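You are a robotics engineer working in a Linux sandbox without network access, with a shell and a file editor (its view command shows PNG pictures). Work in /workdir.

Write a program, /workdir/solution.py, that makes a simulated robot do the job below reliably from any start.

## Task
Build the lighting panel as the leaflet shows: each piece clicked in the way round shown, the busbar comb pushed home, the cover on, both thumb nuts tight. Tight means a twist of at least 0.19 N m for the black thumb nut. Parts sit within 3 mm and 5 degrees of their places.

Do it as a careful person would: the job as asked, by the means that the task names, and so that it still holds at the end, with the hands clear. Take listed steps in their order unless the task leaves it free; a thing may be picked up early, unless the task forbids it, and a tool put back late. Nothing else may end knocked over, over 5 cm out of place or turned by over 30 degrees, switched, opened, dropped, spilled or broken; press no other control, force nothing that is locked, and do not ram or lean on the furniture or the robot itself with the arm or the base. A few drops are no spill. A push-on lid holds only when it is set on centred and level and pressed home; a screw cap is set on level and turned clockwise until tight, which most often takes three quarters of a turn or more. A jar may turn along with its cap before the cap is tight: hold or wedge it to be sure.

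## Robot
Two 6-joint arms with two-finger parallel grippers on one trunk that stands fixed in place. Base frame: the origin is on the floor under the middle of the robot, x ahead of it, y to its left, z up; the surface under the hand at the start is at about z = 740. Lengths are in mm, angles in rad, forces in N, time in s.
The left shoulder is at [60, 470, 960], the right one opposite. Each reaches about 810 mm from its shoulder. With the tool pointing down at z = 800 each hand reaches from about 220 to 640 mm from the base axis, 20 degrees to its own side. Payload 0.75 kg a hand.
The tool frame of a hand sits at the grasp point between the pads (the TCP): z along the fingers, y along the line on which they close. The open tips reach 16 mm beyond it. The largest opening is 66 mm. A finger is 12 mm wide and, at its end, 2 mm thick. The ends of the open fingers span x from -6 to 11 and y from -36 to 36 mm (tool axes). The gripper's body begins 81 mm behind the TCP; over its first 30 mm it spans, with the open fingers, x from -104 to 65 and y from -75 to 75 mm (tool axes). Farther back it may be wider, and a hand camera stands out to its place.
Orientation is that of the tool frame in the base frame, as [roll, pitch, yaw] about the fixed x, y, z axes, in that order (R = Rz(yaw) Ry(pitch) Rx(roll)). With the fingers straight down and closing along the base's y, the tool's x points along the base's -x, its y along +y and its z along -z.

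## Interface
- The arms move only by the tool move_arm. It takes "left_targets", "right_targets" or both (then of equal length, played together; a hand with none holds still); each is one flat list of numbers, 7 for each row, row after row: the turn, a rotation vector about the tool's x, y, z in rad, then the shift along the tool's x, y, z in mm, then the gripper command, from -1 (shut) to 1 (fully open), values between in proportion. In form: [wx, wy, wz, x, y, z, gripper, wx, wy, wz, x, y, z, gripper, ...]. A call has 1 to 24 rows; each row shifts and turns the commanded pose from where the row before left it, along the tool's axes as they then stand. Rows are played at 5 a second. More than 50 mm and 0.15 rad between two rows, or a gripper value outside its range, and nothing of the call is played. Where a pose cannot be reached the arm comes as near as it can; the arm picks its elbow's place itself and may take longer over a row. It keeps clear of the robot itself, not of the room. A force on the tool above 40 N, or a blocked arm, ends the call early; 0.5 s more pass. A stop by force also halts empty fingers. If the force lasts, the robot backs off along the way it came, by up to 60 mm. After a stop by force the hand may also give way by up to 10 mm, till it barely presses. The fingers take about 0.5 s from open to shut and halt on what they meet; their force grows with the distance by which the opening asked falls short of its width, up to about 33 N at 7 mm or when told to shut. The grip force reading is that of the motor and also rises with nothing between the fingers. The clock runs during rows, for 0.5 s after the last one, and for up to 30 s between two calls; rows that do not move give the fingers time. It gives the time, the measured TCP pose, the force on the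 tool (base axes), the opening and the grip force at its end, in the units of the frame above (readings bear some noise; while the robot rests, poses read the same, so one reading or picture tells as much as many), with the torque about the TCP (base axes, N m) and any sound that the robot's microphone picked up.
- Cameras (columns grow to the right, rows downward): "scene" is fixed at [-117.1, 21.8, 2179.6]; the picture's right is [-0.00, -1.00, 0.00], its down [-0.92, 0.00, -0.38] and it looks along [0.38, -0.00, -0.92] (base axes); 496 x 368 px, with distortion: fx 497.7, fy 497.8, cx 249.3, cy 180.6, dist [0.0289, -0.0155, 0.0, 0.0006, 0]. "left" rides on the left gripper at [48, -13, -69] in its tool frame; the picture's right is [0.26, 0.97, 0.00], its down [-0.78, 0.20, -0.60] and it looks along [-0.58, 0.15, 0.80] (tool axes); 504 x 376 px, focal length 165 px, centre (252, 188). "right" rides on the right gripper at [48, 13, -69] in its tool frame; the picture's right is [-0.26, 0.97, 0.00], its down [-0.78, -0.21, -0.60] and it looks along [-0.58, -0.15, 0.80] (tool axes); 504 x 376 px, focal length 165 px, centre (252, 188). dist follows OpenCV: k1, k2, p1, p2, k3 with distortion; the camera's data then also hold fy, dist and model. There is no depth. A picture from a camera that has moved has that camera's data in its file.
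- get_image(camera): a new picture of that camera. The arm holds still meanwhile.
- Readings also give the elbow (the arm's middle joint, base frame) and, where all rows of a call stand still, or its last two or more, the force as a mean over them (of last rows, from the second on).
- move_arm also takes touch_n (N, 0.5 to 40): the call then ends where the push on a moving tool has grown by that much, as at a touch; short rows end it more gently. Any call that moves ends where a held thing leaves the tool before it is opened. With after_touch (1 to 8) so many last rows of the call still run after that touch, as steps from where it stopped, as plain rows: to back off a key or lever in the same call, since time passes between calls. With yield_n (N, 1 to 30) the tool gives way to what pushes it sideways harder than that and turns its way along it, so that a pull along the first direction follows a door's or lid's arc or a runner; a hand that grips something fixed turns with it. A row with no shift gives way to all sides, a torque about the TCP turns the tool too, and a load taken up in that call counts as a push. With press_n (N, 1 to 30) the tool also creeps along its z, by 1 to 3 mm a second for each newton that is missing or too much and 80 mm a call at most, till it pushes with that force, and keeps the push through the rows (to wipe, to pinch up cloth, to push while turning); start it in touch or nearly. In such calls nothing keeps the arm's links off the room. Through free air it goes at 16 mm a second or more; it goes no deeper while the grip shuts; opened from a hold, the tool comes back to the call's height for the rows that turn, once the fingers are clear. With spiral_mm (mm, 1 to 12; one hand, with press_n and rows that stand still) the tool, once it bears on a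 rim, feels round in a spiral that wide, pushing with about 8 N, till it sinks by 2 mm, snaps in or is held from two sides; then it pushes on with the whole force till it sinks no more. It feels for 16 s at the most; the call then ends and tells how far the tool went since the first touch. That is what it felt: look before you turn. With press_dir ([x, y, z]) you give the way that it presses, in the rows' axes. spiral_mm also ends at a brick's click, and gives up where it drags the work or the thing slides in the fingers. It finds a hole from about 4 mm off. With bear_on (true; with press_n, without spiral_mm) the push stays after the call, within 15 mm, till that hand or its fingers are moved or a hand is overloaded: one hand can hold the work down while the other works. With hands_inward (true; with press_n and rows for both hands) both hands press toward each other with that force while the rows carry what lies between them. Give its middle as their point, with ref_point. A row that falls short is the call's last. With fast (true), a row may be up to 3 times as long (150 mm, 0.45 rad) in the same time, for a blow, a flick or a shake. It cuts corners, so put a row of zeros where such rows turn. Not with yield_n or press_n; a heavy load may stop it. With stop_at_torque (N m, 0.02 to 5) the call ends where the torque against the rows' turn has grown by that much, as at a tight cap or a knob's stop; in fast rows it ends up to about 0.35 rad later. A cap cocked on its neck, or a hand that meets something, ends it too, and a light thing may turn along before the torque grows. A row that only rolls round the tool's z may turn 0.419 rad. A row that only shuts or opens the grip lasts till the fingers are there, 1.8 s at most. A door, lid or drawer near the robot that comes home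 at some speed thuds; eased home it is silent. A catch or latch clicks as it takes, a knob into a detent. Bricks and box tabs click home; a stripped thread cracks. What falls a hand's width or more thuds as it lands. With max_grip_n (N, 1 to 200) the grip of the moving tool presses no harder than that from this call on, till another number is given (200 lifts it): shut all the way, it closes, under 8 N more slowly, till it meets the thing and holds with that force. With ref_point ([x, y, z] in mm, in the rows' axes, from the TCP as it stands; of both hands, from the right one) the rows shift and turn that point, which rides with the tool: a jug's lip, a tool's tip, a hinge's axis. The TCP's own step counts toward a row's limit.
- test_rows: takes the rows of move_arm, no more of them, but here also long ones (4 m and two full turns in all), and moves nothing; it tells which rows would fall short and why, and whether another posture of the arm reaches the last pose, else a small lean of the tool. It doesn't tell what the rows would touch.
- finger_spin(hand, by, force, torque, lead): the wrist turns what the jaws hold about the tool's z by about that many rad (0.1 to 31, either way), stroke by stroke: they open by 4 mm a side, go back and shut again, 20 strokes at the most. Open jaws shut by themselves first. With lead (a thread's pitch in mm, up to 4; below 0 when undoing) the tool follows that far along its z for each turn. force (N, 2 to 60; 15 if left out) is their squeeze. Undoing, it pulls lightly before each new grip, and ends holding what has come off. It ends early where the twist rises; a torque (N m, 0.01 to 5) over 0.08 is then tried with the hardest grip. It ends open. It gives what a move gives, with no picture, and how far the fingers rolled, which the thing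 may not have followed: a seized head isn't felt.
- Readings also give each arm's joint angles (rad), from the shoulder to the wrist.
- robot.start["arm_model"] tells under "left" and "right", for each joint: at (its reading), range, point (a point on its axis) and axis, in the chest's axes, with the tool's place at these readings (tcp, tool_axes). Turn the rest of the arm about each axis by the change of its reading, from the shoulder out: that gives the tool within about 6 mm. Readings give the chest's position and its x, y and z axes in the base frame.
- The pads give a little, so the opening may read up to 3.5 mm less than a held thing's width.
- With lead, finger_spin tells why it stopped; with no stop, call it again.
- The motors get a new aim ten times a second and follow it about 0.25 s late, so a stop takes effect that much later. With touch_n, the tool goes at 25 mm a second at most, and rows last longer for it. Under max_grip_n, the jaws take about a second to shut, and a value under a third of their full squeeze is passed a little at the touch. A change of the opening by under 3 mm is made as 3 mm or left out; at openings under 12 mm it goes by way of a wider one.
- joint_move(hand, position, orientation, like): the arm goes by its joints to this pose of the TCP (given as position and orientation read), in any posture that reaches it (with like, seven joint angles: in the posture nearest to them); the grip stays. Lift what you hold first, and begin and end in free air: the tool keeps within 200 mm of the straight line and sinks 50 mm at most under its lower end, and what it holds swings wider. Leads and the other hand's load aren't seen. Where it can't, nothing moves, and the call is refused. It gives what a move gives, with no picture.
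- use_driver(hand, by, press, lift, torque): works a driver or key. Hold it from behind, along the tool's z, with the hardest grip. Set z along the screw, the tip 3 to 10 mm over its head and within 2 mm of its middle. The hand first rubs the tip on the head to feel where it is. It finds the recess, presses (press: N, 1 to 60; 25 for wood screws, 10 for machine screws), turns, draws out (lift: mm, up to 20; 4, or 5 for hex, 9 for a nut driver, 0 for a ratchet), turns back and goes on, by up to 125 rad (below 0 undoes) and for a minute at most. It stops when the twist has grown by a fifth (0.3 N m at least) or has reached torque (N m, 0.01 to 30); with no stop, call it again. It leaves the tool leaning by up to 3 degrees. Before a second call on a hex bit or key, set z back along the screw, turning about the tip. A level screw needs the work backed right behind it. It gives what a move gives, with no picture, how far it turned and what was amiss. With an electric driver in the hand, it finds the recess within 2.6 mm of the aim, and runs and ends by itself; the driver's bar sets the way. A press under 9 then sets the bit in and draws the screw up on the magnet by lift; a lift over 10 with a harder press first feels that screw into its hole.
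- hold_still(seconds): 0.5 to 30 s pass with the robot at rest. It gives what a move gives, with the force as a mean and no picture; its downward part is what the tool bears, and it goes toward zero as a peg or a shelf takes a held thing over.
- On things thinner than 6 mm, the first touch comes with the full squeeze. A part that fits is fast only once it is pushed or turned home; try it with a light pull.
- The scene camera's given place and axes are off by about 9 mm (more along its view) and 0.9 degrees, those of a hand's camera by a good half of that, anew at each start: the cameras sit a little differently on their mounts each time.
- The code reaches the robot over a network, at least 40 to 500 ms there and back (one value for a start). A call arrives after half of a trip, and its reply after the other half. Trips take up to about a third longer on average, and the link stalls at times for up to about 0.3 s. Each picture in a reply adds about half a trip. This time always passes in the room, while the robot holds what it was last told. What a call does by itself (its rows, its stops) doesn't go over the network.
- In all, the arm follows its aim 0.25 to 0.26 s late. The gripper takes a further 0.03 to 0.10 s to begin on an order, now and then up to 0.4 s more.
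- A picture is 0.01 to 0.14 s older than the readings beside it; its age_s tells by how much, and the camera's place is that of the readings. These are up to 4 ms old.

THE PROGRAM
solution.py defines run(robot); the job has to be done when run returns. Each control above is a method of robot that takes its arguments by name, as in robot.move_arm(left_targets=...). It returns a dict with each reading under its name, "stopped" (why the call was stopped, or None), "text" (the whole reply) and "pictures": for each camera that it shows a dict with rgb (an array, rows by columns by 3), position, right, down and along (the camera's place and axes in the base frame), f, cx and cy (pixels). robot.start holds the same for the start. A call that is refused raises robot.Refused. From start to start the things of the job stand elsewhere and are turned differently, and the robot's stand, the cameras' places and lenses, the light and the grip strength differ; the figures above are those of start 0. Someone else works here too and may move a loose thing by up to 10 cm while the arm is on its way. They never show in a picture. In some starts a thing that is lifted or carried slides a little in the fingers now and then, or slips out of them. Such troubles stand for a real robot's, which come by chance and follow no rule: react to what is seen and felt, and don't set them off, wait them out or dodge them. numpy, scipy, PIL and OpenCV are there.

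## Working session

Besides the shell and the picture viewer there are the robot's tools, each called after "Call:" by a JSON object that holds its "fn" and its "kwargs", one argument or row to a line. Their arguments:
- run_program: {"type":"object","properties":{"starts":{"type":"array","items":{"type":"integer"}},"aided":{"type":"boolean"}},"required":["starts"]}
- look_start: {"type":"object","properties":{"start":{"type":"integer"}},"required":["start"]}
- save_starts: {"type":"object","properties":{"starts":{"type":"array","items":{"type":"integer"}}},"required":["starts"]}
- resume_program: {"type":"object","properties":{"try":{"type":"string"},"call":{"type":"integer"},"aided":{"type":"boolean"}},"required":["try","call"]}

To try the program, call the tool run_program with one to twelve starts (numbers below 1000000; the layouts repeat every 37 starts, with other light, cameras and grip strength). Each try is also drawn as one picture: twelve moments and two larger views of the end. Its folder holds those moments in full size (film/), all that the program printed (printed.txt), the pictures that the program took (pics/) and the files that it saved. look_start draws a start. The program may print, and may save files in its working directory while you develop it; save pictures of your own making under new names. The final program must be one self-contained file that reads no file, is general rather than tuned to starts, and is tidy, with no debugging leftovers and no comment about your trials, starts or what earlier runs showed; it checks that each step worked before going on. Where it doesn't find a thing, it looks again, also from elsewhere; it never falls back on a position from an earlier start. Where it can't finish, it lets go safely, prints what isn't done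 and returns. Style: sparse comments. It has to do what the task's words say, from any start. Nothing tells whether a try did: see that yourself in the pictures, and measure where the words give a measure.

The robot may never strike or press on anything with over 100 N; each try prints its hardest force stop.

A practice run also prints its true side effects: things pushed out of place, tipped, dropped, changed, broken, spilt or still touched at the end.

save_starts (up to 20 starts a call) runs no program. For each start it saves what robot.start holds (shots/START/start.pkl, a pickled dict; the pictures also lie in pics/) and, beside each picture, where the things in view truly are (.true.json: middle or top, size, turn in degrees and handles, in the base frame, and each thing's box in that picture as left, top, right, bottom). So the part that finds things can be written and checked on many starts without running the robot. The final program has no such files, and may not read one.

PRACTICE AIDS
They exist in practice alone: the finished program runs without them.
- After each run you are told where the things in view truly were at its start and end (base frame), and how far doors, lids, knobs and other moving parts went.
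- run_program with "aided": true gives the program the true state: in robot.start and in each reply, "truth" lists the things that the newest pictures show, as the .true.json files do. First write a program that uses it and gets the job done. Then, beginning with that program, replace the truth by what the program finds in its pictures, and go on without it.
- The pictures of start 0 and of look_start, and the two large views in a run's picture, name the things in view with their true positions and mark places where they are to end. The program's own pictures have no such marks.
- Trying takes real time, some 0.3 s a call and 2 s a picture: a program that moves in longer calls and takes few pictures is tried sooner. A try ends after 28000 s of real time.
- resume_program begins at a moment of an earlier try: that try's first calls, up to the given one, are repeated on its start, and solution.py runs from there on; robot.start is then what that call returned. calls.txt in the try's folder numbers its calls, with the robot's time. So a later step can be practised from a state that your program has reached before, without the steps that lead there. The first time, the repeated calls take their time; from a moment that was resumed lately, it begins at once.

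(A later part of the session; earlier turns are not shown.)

```bash
cd /workdir && cat src/70_bench.py
```

```text
# ---------------------------------------------------------------- what is on the bench

def clearance(pts, berth, things, floor=TABLE):
    """For each row of points, the least room left to the things and the bench, up to 20 mm."""
    room = np.minimum(pts[..., 2] - floor, 20 + berth)
    lo, hi = pts.min((0, 1)) - 20, pts.max((0, 1)) + 20
    for shape, pose in things:
        box = apply(pose, shape.corners)
        if (box.min(0) < hi).all() and (box.max(0) > lo).all():
            local = (pts - pose[:3, 3]) @ pose[:3, :3]
            near = ((local > shape.bounds[0] - 15) & (local < shape.bounds[1] + 15)).all(-1)
            if near.any():
                room[near] = np.minimum(room[near], shape.distance(local[near]))
    return (room - berth).min(-1)


class Bench:
    """The arms, the cameras and all that is known of the things."""

    def __init__(self, robot):
        self.robot = robot
        self.arms = {hand: Arm(robot, hand, self.listen) for hand in HANDS}
        self.mounts = {hand: find_mount([(robot.start['pictures'][hand], arm.width)], usual_mount(arm.side))[0]
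                       for hand, arm in self.arms.items()}
        self.survey = Survey(self.arms, self.mounts)
        self.gains, self.heard, self.floor, self.lost = {}, '', TABLE + 85, []
        self.panel, self.leaflet, self.lid, self.loose, self.fitted, self.used = BASE, None, None, [], [], None

    def listen(self, reply):
        self.heard += reply['text']
        for arm in self.arms.values():
            arm.note(reply)
            if arm.load:
                arm.load.pose = arm.pose @ arm.hold

    @property
    def clicked(self):
        return self.heard.rfind('snap') > self.heard.rfind('pop')

    def other(self, arm):
        return self.arms[HANDS[arm.side > 0]]

    def scenery(self, *skip):
        base = self.survey.base
        fixed = [] if self.leaflet is None else [(self.panel, base), (LEAFLET, base @ self.leaflet)]
        fixed += [] if self.lid is None else [(COVER.shape, base @ self.lid)]
        return fixed + [(t.shape, t.pose) for t in self.loose if t not in skip]

    def picture(self, arm, picture=None):
        hand = arm.hand
        view = View(picture or self.robot.get_image(camera=hand)['pictures'][hand], self.survey.camera(hand, arm.read), hand, arm.read)
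        hide_fingers(view, self.mounts[hand], arm.width)
        self.other(arm).hide(view)
        if self.gains.get(hand) is None:
            self.gains[hand] = white_balance(view)
        if self.gains[hand] is not None:
            view.balance(self.gains[hand])
        return view

    def room(self, arm, M, width=None, skip=(), load=True):
        """Room that the hand, and what it holds, has at these poses."""
        things = self.scenery(arm.load, *skip) + [(PALM, self.other(arm).pose)]
        room = clearance(spanned(M, hand_points(arm.width if width is None else width)), BERTH, things, self.floor)
        if arm.load and load:
            room = np.minimum(room, clearance(spanned(M @ arm.hold, arm.load.kind.skin), 0.0, things))
        return np.minimum(room, off_stand(M) + 10)

    def within(self, place):
        """How far a place lies inside the part of the bench that things stood on."""
        return cv2.pointPolygonTest(self.used, place[:2].tolist(), True)

    def free_places(self, thing):
        """Spots with room for a thing, each with a cost for near neighbours."""
        grid = np.mgrid[250:661:15, -560:561:15].reshape(2, -1).T.astype(float)
        room = np.array([300.0 * (self.within(p) > 0.6 * thing.shape.radius) for p in grid])
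        for shape, pose in self.scenery(thing):
            hull = cv2.convexHull(apply(pose, shape.corners)[:, :2].astype(np.float32))
            room = np.minimum(room, [-cv2.pointPolygonTest(hull, p, True) for p in grid.tolist()])
        room -= thing.shape.radius
        places = []
        for k in np.argsort(np.linalg.norm(grid - [330, 0], axis=1) - 5 * np.minimum(room, 40)):
            if room[k] > 6 and len(places) < 18 and all(norm(grid[k] - p[:2]) > 65 for p, _ in places):
                places.append((np.r_[grid[k], TABLE], 0.8 * np.exp(-room[k] / 20)))
        if COVER in self.fitted:
            places += [(apply(self.survey.base, (x, y, 54)), 1.0) for x, y in ((-95, -62), (95, -62), (-60, 60), (0, 60), (60, 60))]
        return places

    def travel(self, arm, goal):
        """Goes to these joint angles, by a higher way where that is needed."""
        arm.anchor()
        ends = arm.place(np.array([arm.q, goal]))
        least = self.room(arm, ends) - 1
        ways = []
        for rise in (0, 40, 80, 130, 200):
            way = [arm.q, arm.raised(arm.q, rise), arm.raised(goal, rise), goal]
            path = np.vstack([np.linspace(a, b, 2 + int(np.abs(b - a).max() / 0.04)) for a, b in itertools.pairwise(way)])
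            M = arm.place(path)
            need = np.min([np.linalg.norm(M[:, :3, 3] - end[:3, 3], axis=1) * 0.1 + r for end, r in zip(ends, least)], axis=0)
            ways.append(((self.room(arm, M) - np.minimum(need, 12)).min(), way[1:]))
            if ways[-1][0] >= 0:
                break
        spare, way = max(ways, key=lambda w: w[0])
        if spare < -10:
            raise Trouble('no free way for the %s arm' % arm.hand)
        arm.follow(way)

    def park(self, *arms):
        for arm in arms or self.arms.values():
            if arm.away:
                self.travel(arm, arm.home)

    def go_and_look(self, arm, target, distance, rank=0, side=np.zeros(3)):
        """Takes a picture of a place from a free pose near the one that the arm is in, if possible from that side."""
        M = viewpoints(self.mounts[arm.hand], target, distance, attitudes())
        M = M[arm.room(M) > 3]
        q = arm.solve(M)
        cost = np.abs(q - arm.q) @ [1, 1, 1, 0.4, 0.4, 0.3] + 6 * (1 + M[:, 2, 2]) + 8 * M[:, :3, 2] @ side
        free = (k for k in np.roll(np.argsort(cost), -7 * rank)[:90] if self.room(arm, M[k:k + 1])[0] > 12)
        for k in itertools.islice(free, 1):
            self.park(self.other(arm))
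            self.travel(arm, q[k])
            return self.picture(arm)
        return None

    def calibrate(self):
        """Finds the base and the leaflet, and the errors of the joints' readings from views of the base."""
        views = [self.picture(arm, self.robot.start['pictures'][hand]) for hand, arm in self.arms.items()]
        seen = [(view, fit.pose) for view in views if (fit := self.sight_base(view, True))]
        scene = View(self.robot.start['pictures']['scene'], camera_pose(self.robot.start['pictures']['scene']))
        scene.balance(white_balance(scene))
        for arm, y in itertools.product(self.arms.values(), (0, 150, -100)):
            view = None if seen else self.go_and_look(arm, np.array([400, y * arm.side, TABLE]), 360)
            seen += [(view, fit.pose)] if view and (fit := self.sight_base(view, True)) else []
        if not seen:
            raise Trouble('the base was not found')
        seen += [(scene, fit.pose)] if (fit := find_base(scene)) else []
        self.leaflet = find_leaflet(seen)
        for arm in self.arms.values():
            for k, (distance, rank) in enumerate(((330, 0), (300, 4), (240, 8), (260, 12), (220, 2))):
                view = self.go_and_look(arm, apply(self.survey.base, Z * 10), distance, rank)
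                seen += [(view, fit.pose)] if view and (fit := self.sight_base(view, k < 2)) else []
        self.leaflet = find_leaflet(seen)
        views = [view for view, _ in seen if view.hand]
        for view in views:
            view.pose = self.survey.camera(view.hand, view.angles)
        for hand in HANDS:
            own = [view for view in views if view.hand == hand]
            self.gains[hand] = self.gains[hand] * colour_cast(own, self.survey.base)
            for view in own:
                view.balance(self.gains[hand])
        return views

    def sight_base(self, view, afresh=False):
        """Fits the base in a view and refines the survey by it."""
        fits = [find_base(view)] if afresh else []
        if self.survey.sightings:
            fits.append(Fit(view, self.panel, self.survey.base, self.survey.doubt(view), self.scenery()[1:]))
        fit = max((f for f in fits if f and f.share > 0.33), key=lambda f: f.support, default=None)
        if fit:
            self.survey.add(view, fit)
        return fit

    def short(self, kind):
        """How many parts with the body of this kind are not accounted for."""
        kinds = self.fitted + [thing.kind for thing in self.loose]
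        return sum(k in FAMILY[kind] for k, _ in STEPS) - sum(k in FAMILY[kind] for k in kinds)

    def wanted(self, kind):
        """Whether to look for such a part; one too many is allowed, as a known one may have been moved."""
        return self.short(kind) > -any(t.kind in FAMILY[kind] and kind is not COVER for t in self.loose)

    def sort_out(self, family):
        """Shares the kinds of a family that are still to be fitted out among its things, by their votes."""
        things = [t for t in self.loose if t.kind in family]
        slots = [family.index(kind) for kind, _ in STEPS[len(self.fitted):] if kind in family]
        votes = np.reshape([t.votes.max(1) - t.votes.max() + 25 * (np.array(family) == t.kind) for t in things], (-1, len(family)))
        given = dict(zip(*linear_sum_assignment(-votes[:, slots])))
        for i, thing in enumerate(things):
            thing.become(family[slots[given[i]] if i in given else votes[i].argmax()])

    def observe(self, view, earlier=(), discover=True):
        """Brings what is known of the loose things up to date with a view."""
        held = [arm.load for arm in self.arms.values()]
        for thing in list(self.loose):
            if thing in self.loose and thing not in held and view.grain(thing.middle) < COARSE:
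                self.check(thing, view, earlier)
        if discover and any(self.short(kind) > 0 for kind in FAMILY):
            self.discover(view, earlier)
        for family in set(FAMILY.values()):
            self.sort_out(family)

    def check(self, thing, view, earlier):
        others, grain = self.scenery(thing), view.grain(thing.middle)
        if weigh([view], thing.shape, thing.pose, others).shown < (0.3 if thing.kind is COVER else 0.6):
            return
        thing.looks += 1
        if (thing.looks < 3 or grain < 1.1 * thing.grain) and self.examine(view, earlier, lookalikes(thing, view)):
            return
        fit, sharp = Fit(view, thing.shape, thing.pose, thing.doubt, others), grain < 1.3 * thing.grain
        if not plausible(thing.kind, fit.share, weigh([view], thing.shape, fit.pose, others), 0.65 if sharp else 0.5):
            return self.forget(thing, thing.doubt is not ON_BENCH)
        thing.pose, thing.grain = settled(thing.kind, fit.pose) if sharp else thing.pose, min(grain, thing.grain)
        thing.vote(view, others)

    def discover(self, view, earlier):
        """Examines the patches of a view that have the colour of a missing part."""
        backdrop = Backdrop(view, self.scenery())
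        places = np.moveaxis(np.mgrid[190:830:3.0, -740:740:3.0, TABLE + 15:TABLE + 16], 0, -1)[:, :, 0]
        px = view.project(places)[0]
        usable = view.free(px) & (view.grain(places) < COARSE)
        for colour, blur, least, kinds in CLUES:
            like, untried, failures = likeness(view.hue, colour), usable.copy(), 0
            while failures < 3 and any(map(self.wanted, kinds)):
                clue = view.sample(px, np.float32(np.maximum(like - backdrop.like, 0) * ~backdrop.covered)) * usable
                clue = cv2.GaussianBlur(clue, (0, 0), blur / 3) * untried
                peak = np.unravel_index(clue.argmax(), clue.shape)
                if clue[peak] < least:
                    break
                found = self.examine(view, earlier, guesses(backdrop, px[peak], kinds))
                untried &= np.linalg.norm(places - places[peak], axis=2) > (1.5 if found else 4) * blur
                failures += not found
                if found:
                    self.examine(view, earlier, lookalikes(found, view))
                    backdrop = Backdrop(view, self.scenery())

    def examine(self, view, earlier, rough):
        """Takes in the guess that explains the views best, if need be in place of things that were misread."""
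        best, most = None, 0
        for kind, pose in rough:
            size, others = 0.06 * kind.shape.radius + 2, self.scenery(*self.in_the_way(kind, pose))
            kind, pose = max(variants(kind, pose), key=lambda v: weigh([view], v[0].shape, v[1], others, 400).gain)
            fit = Fit(view, kind.shape, pose, spread((size, size, 1), (0.3, 0.3, 7)), others)
            if fit.share < kind.clarity:
                continue
            pose = settled(kind, fit.pose)
            rivals = self.in_the_way(kind, pose)
            others = self.scenery(*rivals)
            here = weigh([view], kind.shape, fit.pose, others)
            if plausible(kind, fit.share, here) and here.shown > (0.4 if kind is COVER else 0.65) and not clash(kind, pose, others):
                views = [view] + [v for v in earlier if v.grain(pose[:3, 3]) < COARSE]
                weight = weigh(views, kind.shape, pose, others)
                gain = weight.gain * fit.share - 1.03 * sum(
                    max(0, weigh(views, t.shape, t.pose, others).gain) * Fit(view, t.shape, t.pose, t.doubt, others).share for t in rivals)
                if gain > most and plausible(kind, fit.share, weight, 0.8):
                    best, most = (Thing(kind, pose), rivals, views), gain
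        return best and self.admit(*best)

    def admit(self, thing, rivals, views):
        self.loose = [t for t in self.loose if t not in rivals] + [thing]
        thing.grain, thing.looks = views[0].grain(thing.middle), max([t.looks for t in rivals], default=0)
        for view in views:
            thing.vote(view, self.scenery(thing))
        return thing

    def in_the_way(self, kind, pose):
        held = [arm.load for arm in self.arms.values()]
        return [t for t in self.loose if t not in held and clash(kind, pose, [(t.shape, t.pose)])]

    def forget(self, thing, fell=False):
        say('   forget', thing.kind.name, thing.middle)
        self.loose.remove(thing)
        self.lost.append((thing.kind, thing.middle, fell))

    def look(self, target, distance, rank=0, side=np.zeros(3)):
        """A view of a place by the nearer hand that can give one, in a list that is empty if neither can."""
        for arm in sorted(self.arms.values(), key=lambda a: norm(a.root - target) + 150 * bool(a.load) - 60 * a.away):
            view = self.go_and_look(arm, target, distance, rank, side)
            if view:
                return [view]
        return []

    def search(self, kinds, near=None, views=()):
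        """Looks the bench over, nearest to a place first, until these kinds of part are accounted for."""
        spots = np.mgrid[230:791:35, -700:701:35, TABLE + 10:TABLE + 11].reshape(3, -1).T
        local = apply(inv(self.survey.base @ self.leaflet), spots)
        spots = spots[(np.hypot(spots[:, 0] - 60, np.abs(spots[:, 1]) - 470) < 760) & ((np.abs(local[:, 0]) > 220) | (local[:, 1] < -20))]
        apart = np.exp(-((spots[:, None] - spots) ** 2).sum(2) / 2 / 110 ** 2)
        weight = np.exp(-np.linalg.norm(spots - (self.survey.base[:3, 3] if near is None else near), axis=1) / (600 if near is None else 90))
        grain = np.full(len(spots), np.inf)
        for distance, limit, rank in ((250, 2.1, 0), (190, 1.4, 3)):
            earlier = []
            for _ in range(16 if near is None else 6):
                for view in views:
                    self.observe(view, earlier)
                    earlier.append(view)
                    px, depth = view.project(spots)
                    open_view = view.free(px, 20) & (cast(self.scenery(), view.pose[:3, 3], view.rays(px))[0] > depth - 60)
                    grain = np.where(open_view, np.minimum(grain, view.grain(spots)), grain)
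                views = []
                if all(self.short(kind) <= 0 for kind in kinds):
                    return
                if (grain < limit).all():
                    break
                k = (apart @ (weight * (grain >= limit)) * (grain >= limit)).argmax()
                views, grain[apart[k] > 0.85] = self.look(spots[k], distance, rank), 0

    def retrieve(self, kind, near):
        """Looks round a place for a part that has fallen, and may lie any way up and on other things."""
        for offset in (0 * X, -120 * X, 140 * Y, -140 * Y, 120 * X):
            spot = np.r_[(near + offset)[:2], TABLE + 20]
            views = [view for side in (0 * X, Y - 0.4 * X, -Y - 0.4 * X) for view in self.look(spot, 170 + kind.shape.radius, 0, 0.7 * side)]
            for view in views:
                self.observe(view, discover=False)
            if views and self.rummage(kind, views, spot):
                return self.sort_out(FAMILY[kind])

    def recall(self, needed):
        """Looks for the parts that have gone missing, and all over for one of the kind that is needed."""
        lost, self.lost = self.lost, []
        for kind, near, fell in reversed(lost):
            if fell and self.short(kind) > 0:
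                self.retrieve(kind, near)
            if self.short(kind) > 0:
                self.search([kind], near)
            if not fell and self.short(kind) > 0:
                self.retrieve(kind, near)
        if self.short(needed) > 0 and not any(t.kind is needed for t in self.loose):
            self.search([needed])
            for y in (0, 330, -330):
                if self.short(needed) > 0:
                    self.retrieve(needed, np.array([450, y, TABLE]))

    def rummage(self, kind, views, spot):
        others = self.scenery()
        backdrops, relief = [Backdrop(view, others) for view in views], Relief(others, spot, 260)
        places, clue, count = relief.places + Z * 10, 0, 0.7
        colours = [kind.shape.colour[0]] + [colour for colour, *_, kinds in CLUES if kind in kinds]
        for backdrop in backdrops:
            view = backdrop.view
            like = np.max([likeness(view.hue, np.multiply(colour, shade)) for colour in colours for shade in (1, 0.7)], axis=0)
            px, depth = view.project(places)
            seen = view.free(px) & (view.grain(places) < COARSE) & (view.sample(px, backdrop.depth) > depth - 10)
            clue, count = clue + view.sample(px, np.float32(np.maximum(like - backdrop.like, 0))) * seen, count + seen
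        clue = cv2.GaussianBlur(clue / count * (places[..., 0] > 200) * (places[..., 2] < TABLE + 100), (0, 0), kind.shape.radius / 6 + 2)
        due, at = STEPS[len(self.fitted)]
        seats = [self.survey.base @ frame(p=at + short) for short in (0 * Z, COMB_WAY if kind is COMB else 5 * Z) if kind is due]
        best, most = None, 0
        for _ in range(4):
            middle = places[np.unravel_index(clue.argmax(), clue.shape)]
            clue[np.linalg.norm((places - middle)[..., :2], axis=2) < kind.shape.radius + 10] = 0
            backdrops.sort(key=lambda b: -b.view.free(b.view.project(middle + disc(kind.shape.radius))[0]).mean() / b.view.grain(middle))
            views = [b.view for b in backdrops]
            for k, pose in enumerate(seats + fallen_guesses(kind, backdrops, relief, middle)):
                pose, share = fit_all(views, kind.shape, pose, spread(0.06 * kind.shape.radius + 2, 8), others)
                weight = weigh(views, kind.shape, pose, others)
                possible = k < len(seats) or apply(pose, kind.skin)[:, 2].min() > TABLE - 5.5 and not clash(kind, pose, others)
                if possible and plausible(kind, share, weight, 0.92) and weight.gain * share > most:
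                    best, most = pose, weight.gain * share
            if best is not None:
                return self.admit(Thing(kind, settled(kind, best)), [], views)
        return None

    def take_stock(self):
        """Finds the base and all the parts, and looks at the fronts of those that could be mistaken."""
        self.search(FAMILY, views=self.calibrate())
        for thing in list(self.loose):
            if thing in self.loose and thing.margin < 120:
                for view in self.look(thing.middle, 170, 0, thing.pose[:3, 2] * [1, 1, 0]):
                    self.observe(view)
        self.open_up()

    def open_up(self):
        self.floor = TABLE
        corners = [apply(pose, shape.corners)[:, :2] for shape, pose in self.scenery() if shape is not LEAFLET]
        self.used = cv2.convexHull(np.float32(np.vstack(corners)))
```

```bash
cd /workdir && cat src/80_plan.py src/90_job.py
```

```text
# ---------------------------------------------------------------- planning

BALLS = np.array([(3, 2, 11, 6), (2.5, 4, 1, 8), (2, 8, -11, 12), (0, 13, -27, 17), (0, 18, -48, 23), (0, 18, -68, 23)])
PALM_BALLS = np.array([(0, y, -92, 27) for y in (-55, -20, 20, 55)]
                      + [(42, 0, -85, 33), (-40, 0, -122, 34), (-80, 0, -117, 34), (0, 0, -140, 42), (0, 0, -190, 42)])
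REGRASP, HANDOVER, ASKEW = 3.0, 3.5, 8.0


class Grasps:
    """The ways to hold a kind of part: tool poses in its frame, with their widths, openings and costs."""

    def __init__(self, kind, arms):
        rows = []
        for middle, axis, half, penalty in kind.faces:
            y, (u, v) = np.eye(3)[axis], np.delete(np.eye(3), axis, 0)
            width = 2.0 * half[axis]
            for a in np.arange(0, 360, 15 if penalty else 5 if kind is NUT else 10) * DEG:
                z = np.cos(a) * u + np.sin(a) * v
                inside = np.array(half) - 1.8 - 5 * np.abs(np.cross(y, z))
                deepest = min(13.0, *(inside / np.abs(z + 1e-9))[np.abs(z) > 0.3])
                for flip in BOTH:
                    R = np.c_[np.cross(flip * y, z), flip * y, z]
                    depths = np.arange(deepest, min(deepest, 0) - 0.1, -1.0)
                    G = np.array([frame(R, middle + d * z - R @ (TIP * [kind is not NUT, 1, 1])) for d in depths])
                    pts = spanned(G, hand_points(width + 4))
                    good = np.flatnonzero(clearance(pts, BERTH * 0.6, [(kind.shape, np.eye(4))], -1e3) > 1.2)
                    rows += [(G[k], width, min(66.0, width + 14), penalty + 0.06 * max(0, 9 - depths[k])) for k in good[:5:4]]
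        self.kind = kind
        self.pose, self.width, self.opening, self.cost = (np.array(column) for column in zip(*rows))
        self.hand = np.array([apply(G, hand_points(w)) for G, w in zip(self.pose, self.opening)])
        self.askew = np.zeros(len(rows))
        self.passing, self.pitches = self.handovers(*arms)

    def including(self, G):
        """A copy with the present grasp as a last one, which costs more the further it is from a proper one."""
        away = np.linalg.norm(self.pose[:, :3, 3] - G[:3, 3], axis=1) + 35 * np.linalg.norm(self.pose[:, :3, :3] - G[:3, :3], axis=(1, 2))
        more, k = copy.copy(self), np.r_[np.arange(len(away)), away.argmin()]
        for name in ('pose', 'width', 'opening', 'cost', 'hand', 'askew'):
            setattr(more, name, getattr(self, name)[k])
        more.passing, more.pitches = self.passing[k][:, k], self.pitches[k][:, k]
        more.askew[-1] = ASKEW * (away.min() > 12 or G[:3, 1] @ more.pose[-1, :3, 1] < np.cos(7 * DEG))
        more.pose[-1], more.hand[-1], more.cost[-1] = G, apply(G, hand_points(more.opening[-1])), np.inf
        return more

    def meeting(self, left, right, pitch):
        """Poses in the air in which the two hands can hold the part by these grasps."""
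        a, b = self.pose[left], self.pose[right]
        across = b[:, :3, 2] - a[:, :3, 2]
        across /= np.linalg.norm(across, axis=1)[:, None]
        ahead = a[:, :3, 2] + b[:, :3, 2] + 1e-3 * a[:, :3, 0]
        ahead -= across * (ahead * across).sum(1)[:, None]
        ahead /= np.linalg.norm(ahead, axis=1)[:, None]
        M = np.tile(np.eye(4), (len(a), 1, 1))
        M[:, :3, :3] = rot(Y * pitch) @ np.stack([ahead, across, np.cross(ahead, across)], axis=1)
        M[:, :3, 3] = np.array([380.0, 0, 950]) - M[:, :3, :3] @ self.kind.shape.centre
        return M

    def handovers(self, left_arm, right_arm):
        """Cost and pitch of a handover for each left and right grasp."""
        n = len(self.pose)
        fingers = [np.array([np.c_[on_finger(BALLS[:, :3], w, s), BALLS[:, 3]] for w in self.opening]) for s in BOTH]
        balls = np.concatenate([*fingers, np.tile(PALM_BALLS, (n, 1, 1))], axis=1)
        centres, radii = spanned(self.pose, balls[..., :3]).astype(np.float32), balls[0, :, 3]
        cost, pitches = np.full((n, n), np.inf), np.zeros((n, n))
        for i in range(n * (self.kind is not COVER)):
            j = np.flatnonzero(self.pose[:, :3, 2] @ self.pose[i, :3, 2] < 0.3)
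            squares = (centres[j] ** 2).sum(2)[..., None] + (centres[i] ** 2).sum(1) - 2 * centres[j] @ centres[i].T
            room = (np.sqrt(np.maximum(squares, 0)) - radii[:, None] - radii).min((1, 2))
            cost[i, j] = np.where(room > 6, np.exp(-room / 15) * 1.5 + 5 * (self.kind in (COMB, NUT)), np.inf)
        left, right = np.nonzero(np.isfinite(cost))
        options = np.array([0.6, 1.1, 1.55])
        ease = np.array([effort(left_arm, M @ self.pose[left], 0.1, spare=12) + effort(right_arm, M @ self.pose[right], 0.1, spare=12)
                         for M in (self.meeting(left, right, pitch) for pitch in options)])
        cost[left, right] += ease.min(0)
        pitches[left, right] = options[ease.argmin(0)]
        return cost, pitches


def effort(arm, M, lean=0.6, rise=25, spare=2.0):
    """Cost of working at these tool poses; infinite where the arm cannot get there and away."""
    behind, above = M.copy(), M.copy()
    behind[..., :3, 3] -= 45 * M[..., :3, 2]
    above[..., 2, 3] += rise
    room = arm.room(M)
    fine = (room > spare) & (arm.room(behind) > spare - 4) & (arm.room(above) > spare - 3)
    tilt = np.arccos(np.clip(-M[..., 2, 2], -1, 1))
    return np.where(fine, lean * (tilt / (45 * DEG)) ** 2 + (0.6 + 2 * lean * lean) * np.exp(-np.maximum(room, 0) / 14), np.inf)


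def can_press(arm, M):
    """Whether the shoulder has the travel left that a firm push needs."""
    return (arm.solve(M) - arm.offset)[..., 1] < HIGH[1] - 0.06


class Plan:
    """The cheapest chain of picks, set-downs and handovers that brings a part to its seat; move is the first of them."""

    def __init__(self, bench, thing, grasps, seat, failures=()):
        self.bench, self.thing, self.arms, self.things = bench, thing, list(bench.arms.values()), bench.scenery(thing)
        self.holder = next((a for a, arm in enumerate(self.arms) if arm.load is thing), None)
        g = self.grasps = grasps if self.holder is None else grasps.including(inv(self.arms[self.holder].hold))
        self.slack = np.isinf(g.cost) * 2.5
        self.seats = [seat @ turn for turn in thing.kind.turns[::12 if thing.kind is NUT else 1]]
        seated = np.array([[self.seating(arm, seat) for seat in self.seats] for arm in self.arms])
        self.seat_of, self.seated = seated.argmin(1), seated.min(1) + g.askew
        self.shunned = {what: np.zeros_like(self.seated) for what in ('take', 'set', 'pass', 'fit')}
        for what, arm, G in filter(None, failures):
            self.shunned[what][self.arms.index(arm)] += 3.0 * (np.linalg.norm(g.pose[:, :3, :3] - G[:3, :3], axis=(1, 2)) < 0.3)
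        self.seated += self.shunned['fit']
        self.spots, self.staged, self.checked = [], np.zeros((0, *self.seated.shape)), set()
        if self.holder is None:
            self.first, self.starts = self.taking(thing.pose)
        else:
            self.first = np.full(self.seated.shape, np.inf)
            self.first[self.holder, -1] = 0
        if (self.first + self.seated).min() >= REGRASP + 1 + self.first.min() + self.seated.min() < np.inf:
            self.stage()
        while self.solve():
            pass

    def tight(self, cost, M, pts):
        """Adds a cost for little room round the hand, where there is a cost."""
        k = np.flatnonzero(np.isfinite(cost))
        if len(k):
            pts = pts(k)
            room = np.minimum(*[clearance(pts - d * M[k, None, :3, 2], BERTH, self.things) for d in (0, 22)])
            cost[k] += np.where(room + self.slack[k] > 0.9, np.exp(-np.maximum(room, 0) / 3), np.inf)
        return cost

    def seating(self, arm, seat):
        g, kind = self.grasps, self.thing.kind
        M = seat @ g.pose
        cost = effort(arm, M, 1.2, kind.rise, 4 - 1.5 * self.slack)
        lean = np.arccos(np.clip(-g.pose[:, 2, 2], -1, 1))
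        cost[(lean > kind.lean + 2 * DEG * self.slack) | (np.abs(g.pose[:, 1, 1]) < 0.9) | ~can_press(arm, M)] = np.inf
        if kind is NUT:
            cost += (lean / (5 * DEG)) ** 2 + np.where(np.abs(arm.solve(M)[:, 5]) < 2.1, 0, np.inf)
        return self.tight(cost, M, lambda k: spanned(M[k], np.array([hand_points(w + 5) for w in g.width[k]])))

    def taking(self, pose, coarse=1):
        """For each arm and grasp, the cost of taking the part at this pose, and the pose; a nut may be taken any way round."""
        g, kind = self.grasps, self.thing.kind
        poses = np.array([pose @ turn for turn in kind.turns[:12 if kind is NUT else 1:coarse]])
        costs = np.array([[self.tight(effort(arm, P @ g.pose) + g.cost + self.shunned['take'][a], P @ g.pose, lambda k: apply(P, g.hand[k]))
                           for a, arm in enumerate(self.arms)] for P in poses])
        return costs.min(0), poses[costs.argmin(0)]

    def dragging(self):
        """Arm, tool pose and shift for drawing the part to a better place with the fingertips on its top, or None."""
        thing, options = self.thing, []
        body = apply(thing.pose, thing.kind.skin)
        tops = Relief([(thing.shape, thing.pose)], thing.middle, thing.shape.radius + 6).places
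        flat = (tops[..., 2] - cv2.erode(tops[..., 2], np.ones((6, 6))) < 4) & (tops[..., 2] > body[:, 2].min() + 5)
        tops = tops[::3, ::3][flat[::3, ::3]]
        tops = tops[np.argsort(np.linalg.norm(tops - thing.middle, axis=1))[:30]]
        Rs = attitudes((0, 15, 30, 40, 50))
        toes = np.array([R @ TIP - Z * 5 * abs(R[2, 0]) for R in Rs])
        M = np.array([frame(R, top - toe) for top in tops for R, toe in zip(Rs, toes)]).reshape(-1, 4, 4)
        off = np.repeat(np.linalg.norm((tops - thing.middle)[:, :2], axis=1), len(Rs))
        for a, far in itertools.product(np.arange(0, 360, 30) * DEG, (25, 50, 80, 120)):
            shift = far * np.array([np.cos(a), np.sin(a), 0])
            room = clearance(body + np.linspace(0, 1, 2 + far // 8)[:, None, None] * shift, 0.0, self.things, 0)
            reach = min(norm((thing.middle + shift - arm.root)[:2]) for arm in self.arms)
            if room.min() > min(room[0] - 0.5, 3) and self.bench.within(thing.middle + shift) > min(self.bench.within(thing.middle), 20):
                options.append((min(self.taking(shifted(thing.pose, shift), 3)[0].min(), 6) + max(reach - 600, 0) / 25 - room[-1] / 8 + far / 60, shift))
        for _, shift in sorted(options, key=lambda option: option[0])[:8]:
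            ends, best = M + frame(0 * DOWN, shift) * (np.arange(4) < 3)[:, None], None
            for arm in self.arms:
                cost = effort(arm, M) + effort(arm, ends) + off / 10 + 2 * np.abs(M[:, 2, 1])
                for k in np.argsort(cost)[:min(400, np.isfinite(cost).sum())]:
                    hand = apply(shifted(M[k], Z * 3), hand_points(0))
                    if (clearance(hand[None], BERTH, [(thing.shape, thing.pose)])[0] > 0.5
                            and clearance(hand + np.linspace(0, 1, 7)[:, None, None] * shift, BERTH, self.things).min() > 2):
                        best = min(best or (np.inf,), (cost[k], arm, M[k], shift), key=lambda option: option[0])
                        break
            if best:
                return best[1:]
        return None

    def stage(self):
        """Poses at free places, with the cost of each grasp there; neighbours are checked when one is chosen."""
        g, kind = self.grasps, self.thing.kind
        spots, costs = [], []
        places = self.bench.free_places(self.thing)
        for R in kind.rests:
            low = (apply(kind.resting(R, np.zeros(2)), g.hand)[..., 2] - TABLE - BERTH).min(1) + self.slack
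            k = np.flatnonzero(low > 1.2)
            M = np.array([kind.resting(rot(Z * a * DEG) @ R, p, p[2]) for p, _ in places for a in range(0, 360, 30)]).reshape(-1, 4, 4)
            cost = np.full((len(M), 2, len(g.pose)), np.inf)
            for a, arm in enumerate(self.arms):
                cost[:, a, k] = (effort(arm, M[:, None] @ g.pose[k], spare=8 - 2 * self.slack[k]) + np.exp(-low[k] / 3)
                                 + np.repeat([c for _, c in places], 12)[:, None])
            spots.append(M)
            costs.append(cost)
        self.spots, self.staged = np.concatenate(spots), np.concatenate(costs)

    def solve(self):
        """Finds the cheapest chain; true if it uses a place that had yet to be checked, so that it must be found anew."""
        g = self.grasps
        passing = np.array([g.passing, g.passing.T]) + g.askew[:, None] + self.shunned['pass'][::-1, None]
        levels = [(self.seated, None, None, None)]
        for _ in range(4):
            value = levels[-1][0]
            down = self.staged + (self.staged + value + g.cost).min((1, 2))[:, None, None]
            over = passing + (value + g.cost)[::-1, None]
            options = np.array([value, down.min(0, initial=np.inf) + REGRASP + self.shunned['set'], over.min(2) + HANDOVER])
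            levels.append((options.min(0), options.argmin(0), down, over))
        total = self.first + levels[-1][0]
        self.cost, self.moves, used = total.min(), [], set()
        if self.cost == np.inf:
            return False
        a, k = np.unravel_index(total.argmin(), total.shape)
        if self.holder is None:
            self.moves.append(('take', self.arms[a], k, self.starts[a, k]))
        for (value, *_), (_, choice, down, over) in reversed(list(itertools.pairwise(levels))):
            if choice[a, k] == 1:
                s = down[:, a, k].argmin()
                self.moves.append(('set', self.arms[a], k, self.spots[s]))
                used.add((s, a))
                a, k = np.unravel_index((self.staged[s] + value + g.cost).argmin(), value.shape)
                self.moves.append(('take', self.arms[a], k, self.spots[s]))
                used.add((s, a))
            elif choice[a, k] == 2:
                other = over[a, k].argmin()
                left, right = (other, k) if a else (k, other)
                a, k = 1 - a, other
                self.moves.append(('pass', self.arms[a], k, g.meeting([left], [right], g.pitches[left, right])[0]))
        self.moves.append(('fit', self.arms[a], k, self.seats[self.seat_of[a, k]]))
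        used -= self.checked
        for s, a in used:
            self.tight(self.staged[s, a], self.spots[s] @ g.pose, lambda k: apply(self.spots[s], g.hand[k]))
        self.checked |= used
        return bool(used)


# ---------------------------------------------------------------- handling

IN_HAND = spread((1.5, 0.7, 1.5), (1, 3, 1.5)), spread((5, 1, 5), (2, 10, 4))
UPRIGHT = spread((1.5, 0.3, 1.0), 0.3), spread((4, 0.3, 3), (0.3, 2, 0.3))
SHOW = []


def say(*words):
    print(*[np.round(w, 1) if isinstance(w, np.ndarray) else round(float(w), 2) if isinstance(w, (float, np.floating)) else w for w in words])


def six(t):
    return np.r_[t[:3], t[3:] / DEG]


class Hands:
    """Picking up, handing over and setting down. A grasp is (tool pose in the part's frame, width, opening)."""

    def __init__(self, bench):
        self.bench = bench

    def close_in(self, arm, thing, grasp, pose):
        """Moves in from behind a grasp and shuts the fingers on the part."""
        G, width, opening = grasp
        M, before = pose @ G, thing.pose
        arm.grip = opening / 33 - 1

        def untouched():
            return norm(gap(before, thing.pose, thing.shape.centre)[:3]) < 4

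        arm.line(back(M, 17))
        for short, within, tries in ((15, 3.0, 2), (0, 1.3, 3)):
            if untouched():
                arm.settle(back(M, short), TIP, within, tries)
        say('   near', six(gap(M, arm.pose, TIP)), six(gap(before, thing.pose)))
        hold = inv(arm.pose) @ pose
        hold[1, 3] -= apply(hold, G[:3, 3])[1]
        if untouched():
            arm.jaws(0, rest=1)
        say('   in width', arm.width, width)
        if not -4.5 < arm.width - width < 3:
            arm.jaws(opening, rest=1)
            arm.line(back(M, 45))
            raise Trouble('the fingers missed the %s' % thing.kind.name)
        arm.load, arm.hold, arm.taken, arm.misfit = thing, hold, hold, False
        arm.span = width - 5, max(width, arm.width) + 3

    def approach(self, arm, thing, M):
        """Goes to a pose behind M and gives the pose that the part is seen in from there."""
        bench, kind, before = self.bench, thing.kind, thing.pose
        bench.park(bench.other(arm))
        arm.grip = 1.0
        M = back(M, 45)
        bench.travel(arm, arm.raised(arm.solve(M), max(0.0, TABLE + 75 - M[2, 3])))
        view = bench.picture(arm)
        bench.observe(view)
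        if thing not in bench.loose or thing.kind is not kind or norm(gap(before, thing.pose)[3:]) > 0.3:
            raise Changed('the %s is not as it was' % kind.name)
        fit = Fit(view, thing.shape, thing.pose, thing.doubt, bench.scenery(thing))
        weight = weigh([view], thing.shape, fit.pose, bench.scenery(thing))
        say('   look', fit.share, np.array(weight), six(gap(before, fit.pose)), thing.margin)
        SHOW.append((view, [(thing.shape, fit.pose)]))
        if not plausible(kind, fit.share, weight, 0.65):
            bench.forget(thing, thing.doubt is not ON_BENCH)
            raise Changed('the %s is not where it was' % kind.name)
        return fit.pose

    def drag(self, thing, arm, M, shift):
        local = inv(thing.pose) @ M
        M = self.approach(arm, thing, M) @ local
        arm.grip = -1.0
        arm.line(shifted(back(M, 8), Z * 5))
        arm.settle(shifted(M, Z * 4), TIP, 2.0, 3)
        arm.bear(shifted(M, -Z), TIP, [-Z * 2, -Z * 4])
        say('   drag', shift, six(gap(M, arm.pose, TIP)), arm.force)
        start = arm.pose
        arm.line(shifted(start, shift), 0.3, force=3 * unit(shift) - 7 * Z)
        say('   dragged', six(gap(M, arm.pose, TIP)), arm.force)
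        thing.pose = shifted(thing.pose, gap(start, arm.pose, TIP)[:3] * [1, 1, 0])
        arm.relax()
        arm.line(shifted(back(arm.pose, 30), Z * 25))
        arm.jaws(66, rest=1)
        self.bench.observe(self.bench.picture(arm))

    def grasp(self, arm, thing, grasp, pose):
        thing.pose = pose
        pose = self.approach(arm, thing, pose @ grasp[0])
        try:
            self.close_in(arm, thing, grasp, pose)
        except Trouble:
            self.bench.forget(thing, True)
            raise

    def take(self, arm, thing, grasp, pose):
        self.grasp(arm, thing, grasp, pose)
        arm.line(shifted(arm.pose, Z * 28))
        self.inspect(arm)

    def inspect(self, arm):
        """Measures how the part sits in the fingers, where it may have slid or swung, and gives the view."""
        bench, thing, tool = self.bench, arm.load, arm.pose
        view, kind, others = bench.picture(arm), thing.kind, bench.scenery(thing)
        A = carry(tool[:3, 3], thing.middle) @ np.kron(np.eye(2), tool[:3, :3])

        def fitted(hold, cov):
            return Fit(view, thing.shape, tool @ hold, A @ cov @ A.T, others)

        def evidence(fit):
            return fit.share * fit.support * weigh([view], thing.shape, fit.pose, others).agreement

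        fits = list(map(fitted, (arm.taken, arm.hold), UPRIGHT if kind is NUT else IN_HAND))
        fit = max(fits, key=lambda f: f.share + 0.04 * (f is fits[0]))
        if fit.share < 0.55:
            moves = [np.r_[-slide * tool[2, :3] * [1, 0, 1], Y * swing] for slide in (0, 10, 20) for swing in np.arange(-1.6, 1.7, 0.4)]
            other = max((fitted(twisted(arm.hold, move, TIP - 7 * Z), IN_HAND[1]) for move in moves), key=evidence)
            say('   wide', evidence(fit), evidence(other))
            fit = other if evidence(other) > 1.6 * max(map(evidence, fits)) + 4 else fit
        change = gap(thing.pose, fit.pose, thing.shape.centre)
        thing.pose = fit.pose
        thing.vote(view, others, True)
        bench.sort_out(FAMILY[kind])
        say('   held', *[f.share for f in fits], fit.share, six(change), arm.width, thing.margin)
        SHOW.append((view, [(thing.shape, fit.pose)]))
        arm.hold, mistaken = inv(tool) @ thing.pose, thing.kind is not kind or not np.allclose(thing.pose, fit.pose)
        if mistaken or fit is not fits[0]:
            arm.taken = arm.hold
        if mistaken or norm(change[:3]) > 9 or norm(change[3:]) > 7 * DEG:
            raise Changed('the %s is not held as was thought' % kind.name)
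        return view

    def carry(self, arm, pose):
        M = pose @ inv(arm.hold)
        if arm.room(M) < -2:
            raise Trouble('the %s cannot be carried there' % arm.load.kind.name)
        self.bench.travel(arm, arm.solve(M))
        return self.inspect(arm)

    def release(self, arm, extra=14):
        arm.load = None
        with contextlib.suppress(Trouble):
            arm.relax()
        arm.jaws(arm.width + extra, rest=1)
        arm.line(back(arm.pose, 42))

    def shed(self, arm):
        """Lowers whatever is in the fingers onto a free spot and lets go."""
        bench, thing = self.bench, arm.load
        arm.span = -1, 70
        low = min(apply(thing.pose, thing.kind.skin)[:, 2].min(), (apply(arm.pose, hand_points(arm.width))[:, 2] - BERTH).min())
        places = [np.r_[thing.middle[:2], TABLE]] + [p for p, _ in bench.free_places(thing)]
        M = np.array([shifted(arm.pose, np.r_[(p - thing.middle)[:2], p[2] + 4 - low]) for p in places])
        merit = [min(bench.within(p), 70) / 20 - norm(p - thing.middle) / 200 for p in places]
        goal = M[(np.minimum(arm.room(M), 4) + 3 * np.minimum(bench.room(arm, M), 4) + merit).argmax()]
        with contextlib.suppress(Trouble):
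            bench.park(bench.other(arm))
            bench.travel(arm, arm.raised(arm.solve(goal), 35))
            for height in range(26, -15, -8):
                arm.nudge(apply(goal, TIP) + Z * height, TIP)
                if apply(arm.pose, TIP)[2] > apply(goal, TIP)[2] + height + 4:
                    break
        bench.forget(thing, True)
        self.release(arm, 25)

    def lay(self, arm, thing, grasp, pose):
        bench = self.bench
        bench.park(bench.other(arm))
        bench.observe(self.carry(arm, shifted(pose, Z * 25)))
        M, middle = pose @ inv(arm.hold), apply(arm.hold, thing.shape.centre)
        if bench.room(arm, M[None], load=False)[0] < -2.5 or clearance(apply(pose, thing.kind.skin)[None], 0.0, bench.scenery(thing), 0)[0] < -0.5:
            raise Changed('no room to set the %s down' % thing.kind.name)
        arm.line(shifted(M, Z * 5))
        for depth in (1, 3, 5):
            goal = apply(shifted(M, -Z * depth), middle)
            arm.nudge(np.r_[apply(arm.pose, middle)[:2], goal[2]], middle)
            if apply(arm.pose, middle)[2] > goal[2] + 1.5:
                break
        say('   down', depth, six(gap(M, arm.pose, middle)), arm.force)
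        self.release(arm)
        thing.pose = settled(thing.kind, thing.pose)

    def receive(self, arm, thing, grasp, pose):
        bench, giver = self.bench, self.bench.other(arm)
        bench.park(arm)
        self.carry(giver, pose)
        arm.grip, M = grasp[2] / 33 - 1, thing.pose @ grasp[0]
        far = next((d for d in (120, 95, 70) if arm.room(back(M, d)) > 0), 45)
        bench.travel(arm, arm.solve(back(M, far)))
        arm.line(back(thing.pose @ grasp[0], 45))
        giver.misfit = True
        self.close_in(arm, thing, grasp, thing.pose)
        self.release(giver)
        bench.park(giver)
        self.inspect(arm)

    def press(self, spot, way, attitudes, width, forces, travel=0.0):
        """Pushes with the fingertips from a spot of the panel on, ever harder, until something snaps."""
        bench, base = self.bench, self.bench.survey.base
        M = base @ np.array([frame(R, spot - R @ TIP) for R in attitudes])
        way, options = base[:3, :3] @ way, []
        for arm in bench.arms.values():
            cost = effort(arm, M, 0.8)
            for k in np.flatnonzero(np.isfinite(cost) & can_press(arm, M)):
                room = bench.room(arm, np.array([shifted(M[k], -4 * way), back(shifted(M[k], -4 * way), 25)]), width).min()
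                options += [(cost[k] + 2 * np.exp(-room / 2), arm, M[k])] * int(room > -1)
        if not options:
            raise Trouble('found no way to press')
        _, arm, M = min(options, key=lambda option: option[0])
        bench.park(bench.other(arm))
        arm.grip = width / 33 - 1
        bench.travel(arm, arm.solve(back(shifted(M, -5 * way), 30)))
        view = bench.picture(arm)
        fit = Fit(view, bench.panel, base, bench.survey.doubt(view), bench.scenery()[1:])
        SHOW.append((view, [(bench.panel, fit.pose)]))
        M = fit.pose @ inv(base) @ M
        arm.line(shifted(M, -5 * way))
        arm.settle(shifted(M, -4 * way), TIP, 1.2, 4)
        say('   press', arm.hand, fit.share, six(fit.twist), six(gap(M, arm.pose, TIP)))
        if travel:
            M = shifted(M, way * travel)
            arm.line(M, 0.25)
            arm.settle(M, TIP, 2.0, 2)
        bench.heard = ''
        with contextlib.suppress(Trouble):
            for force in forces:
                if not bench.clicked:
                    arm.bear(M, TIP, [unit(way - 0.3 * Z) * force * k for k in (0.6, 1)])
                    say('   pushed', force, gap(M, arm.pose, TIP)[:3] @ base[:3, :3], arm.force @ base[:3, :3])
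        arm.relax()
        arm.line(shifted(arm.pose, -5 * way))
        arm.line(back(arm.pose, 35))
        return arm
```

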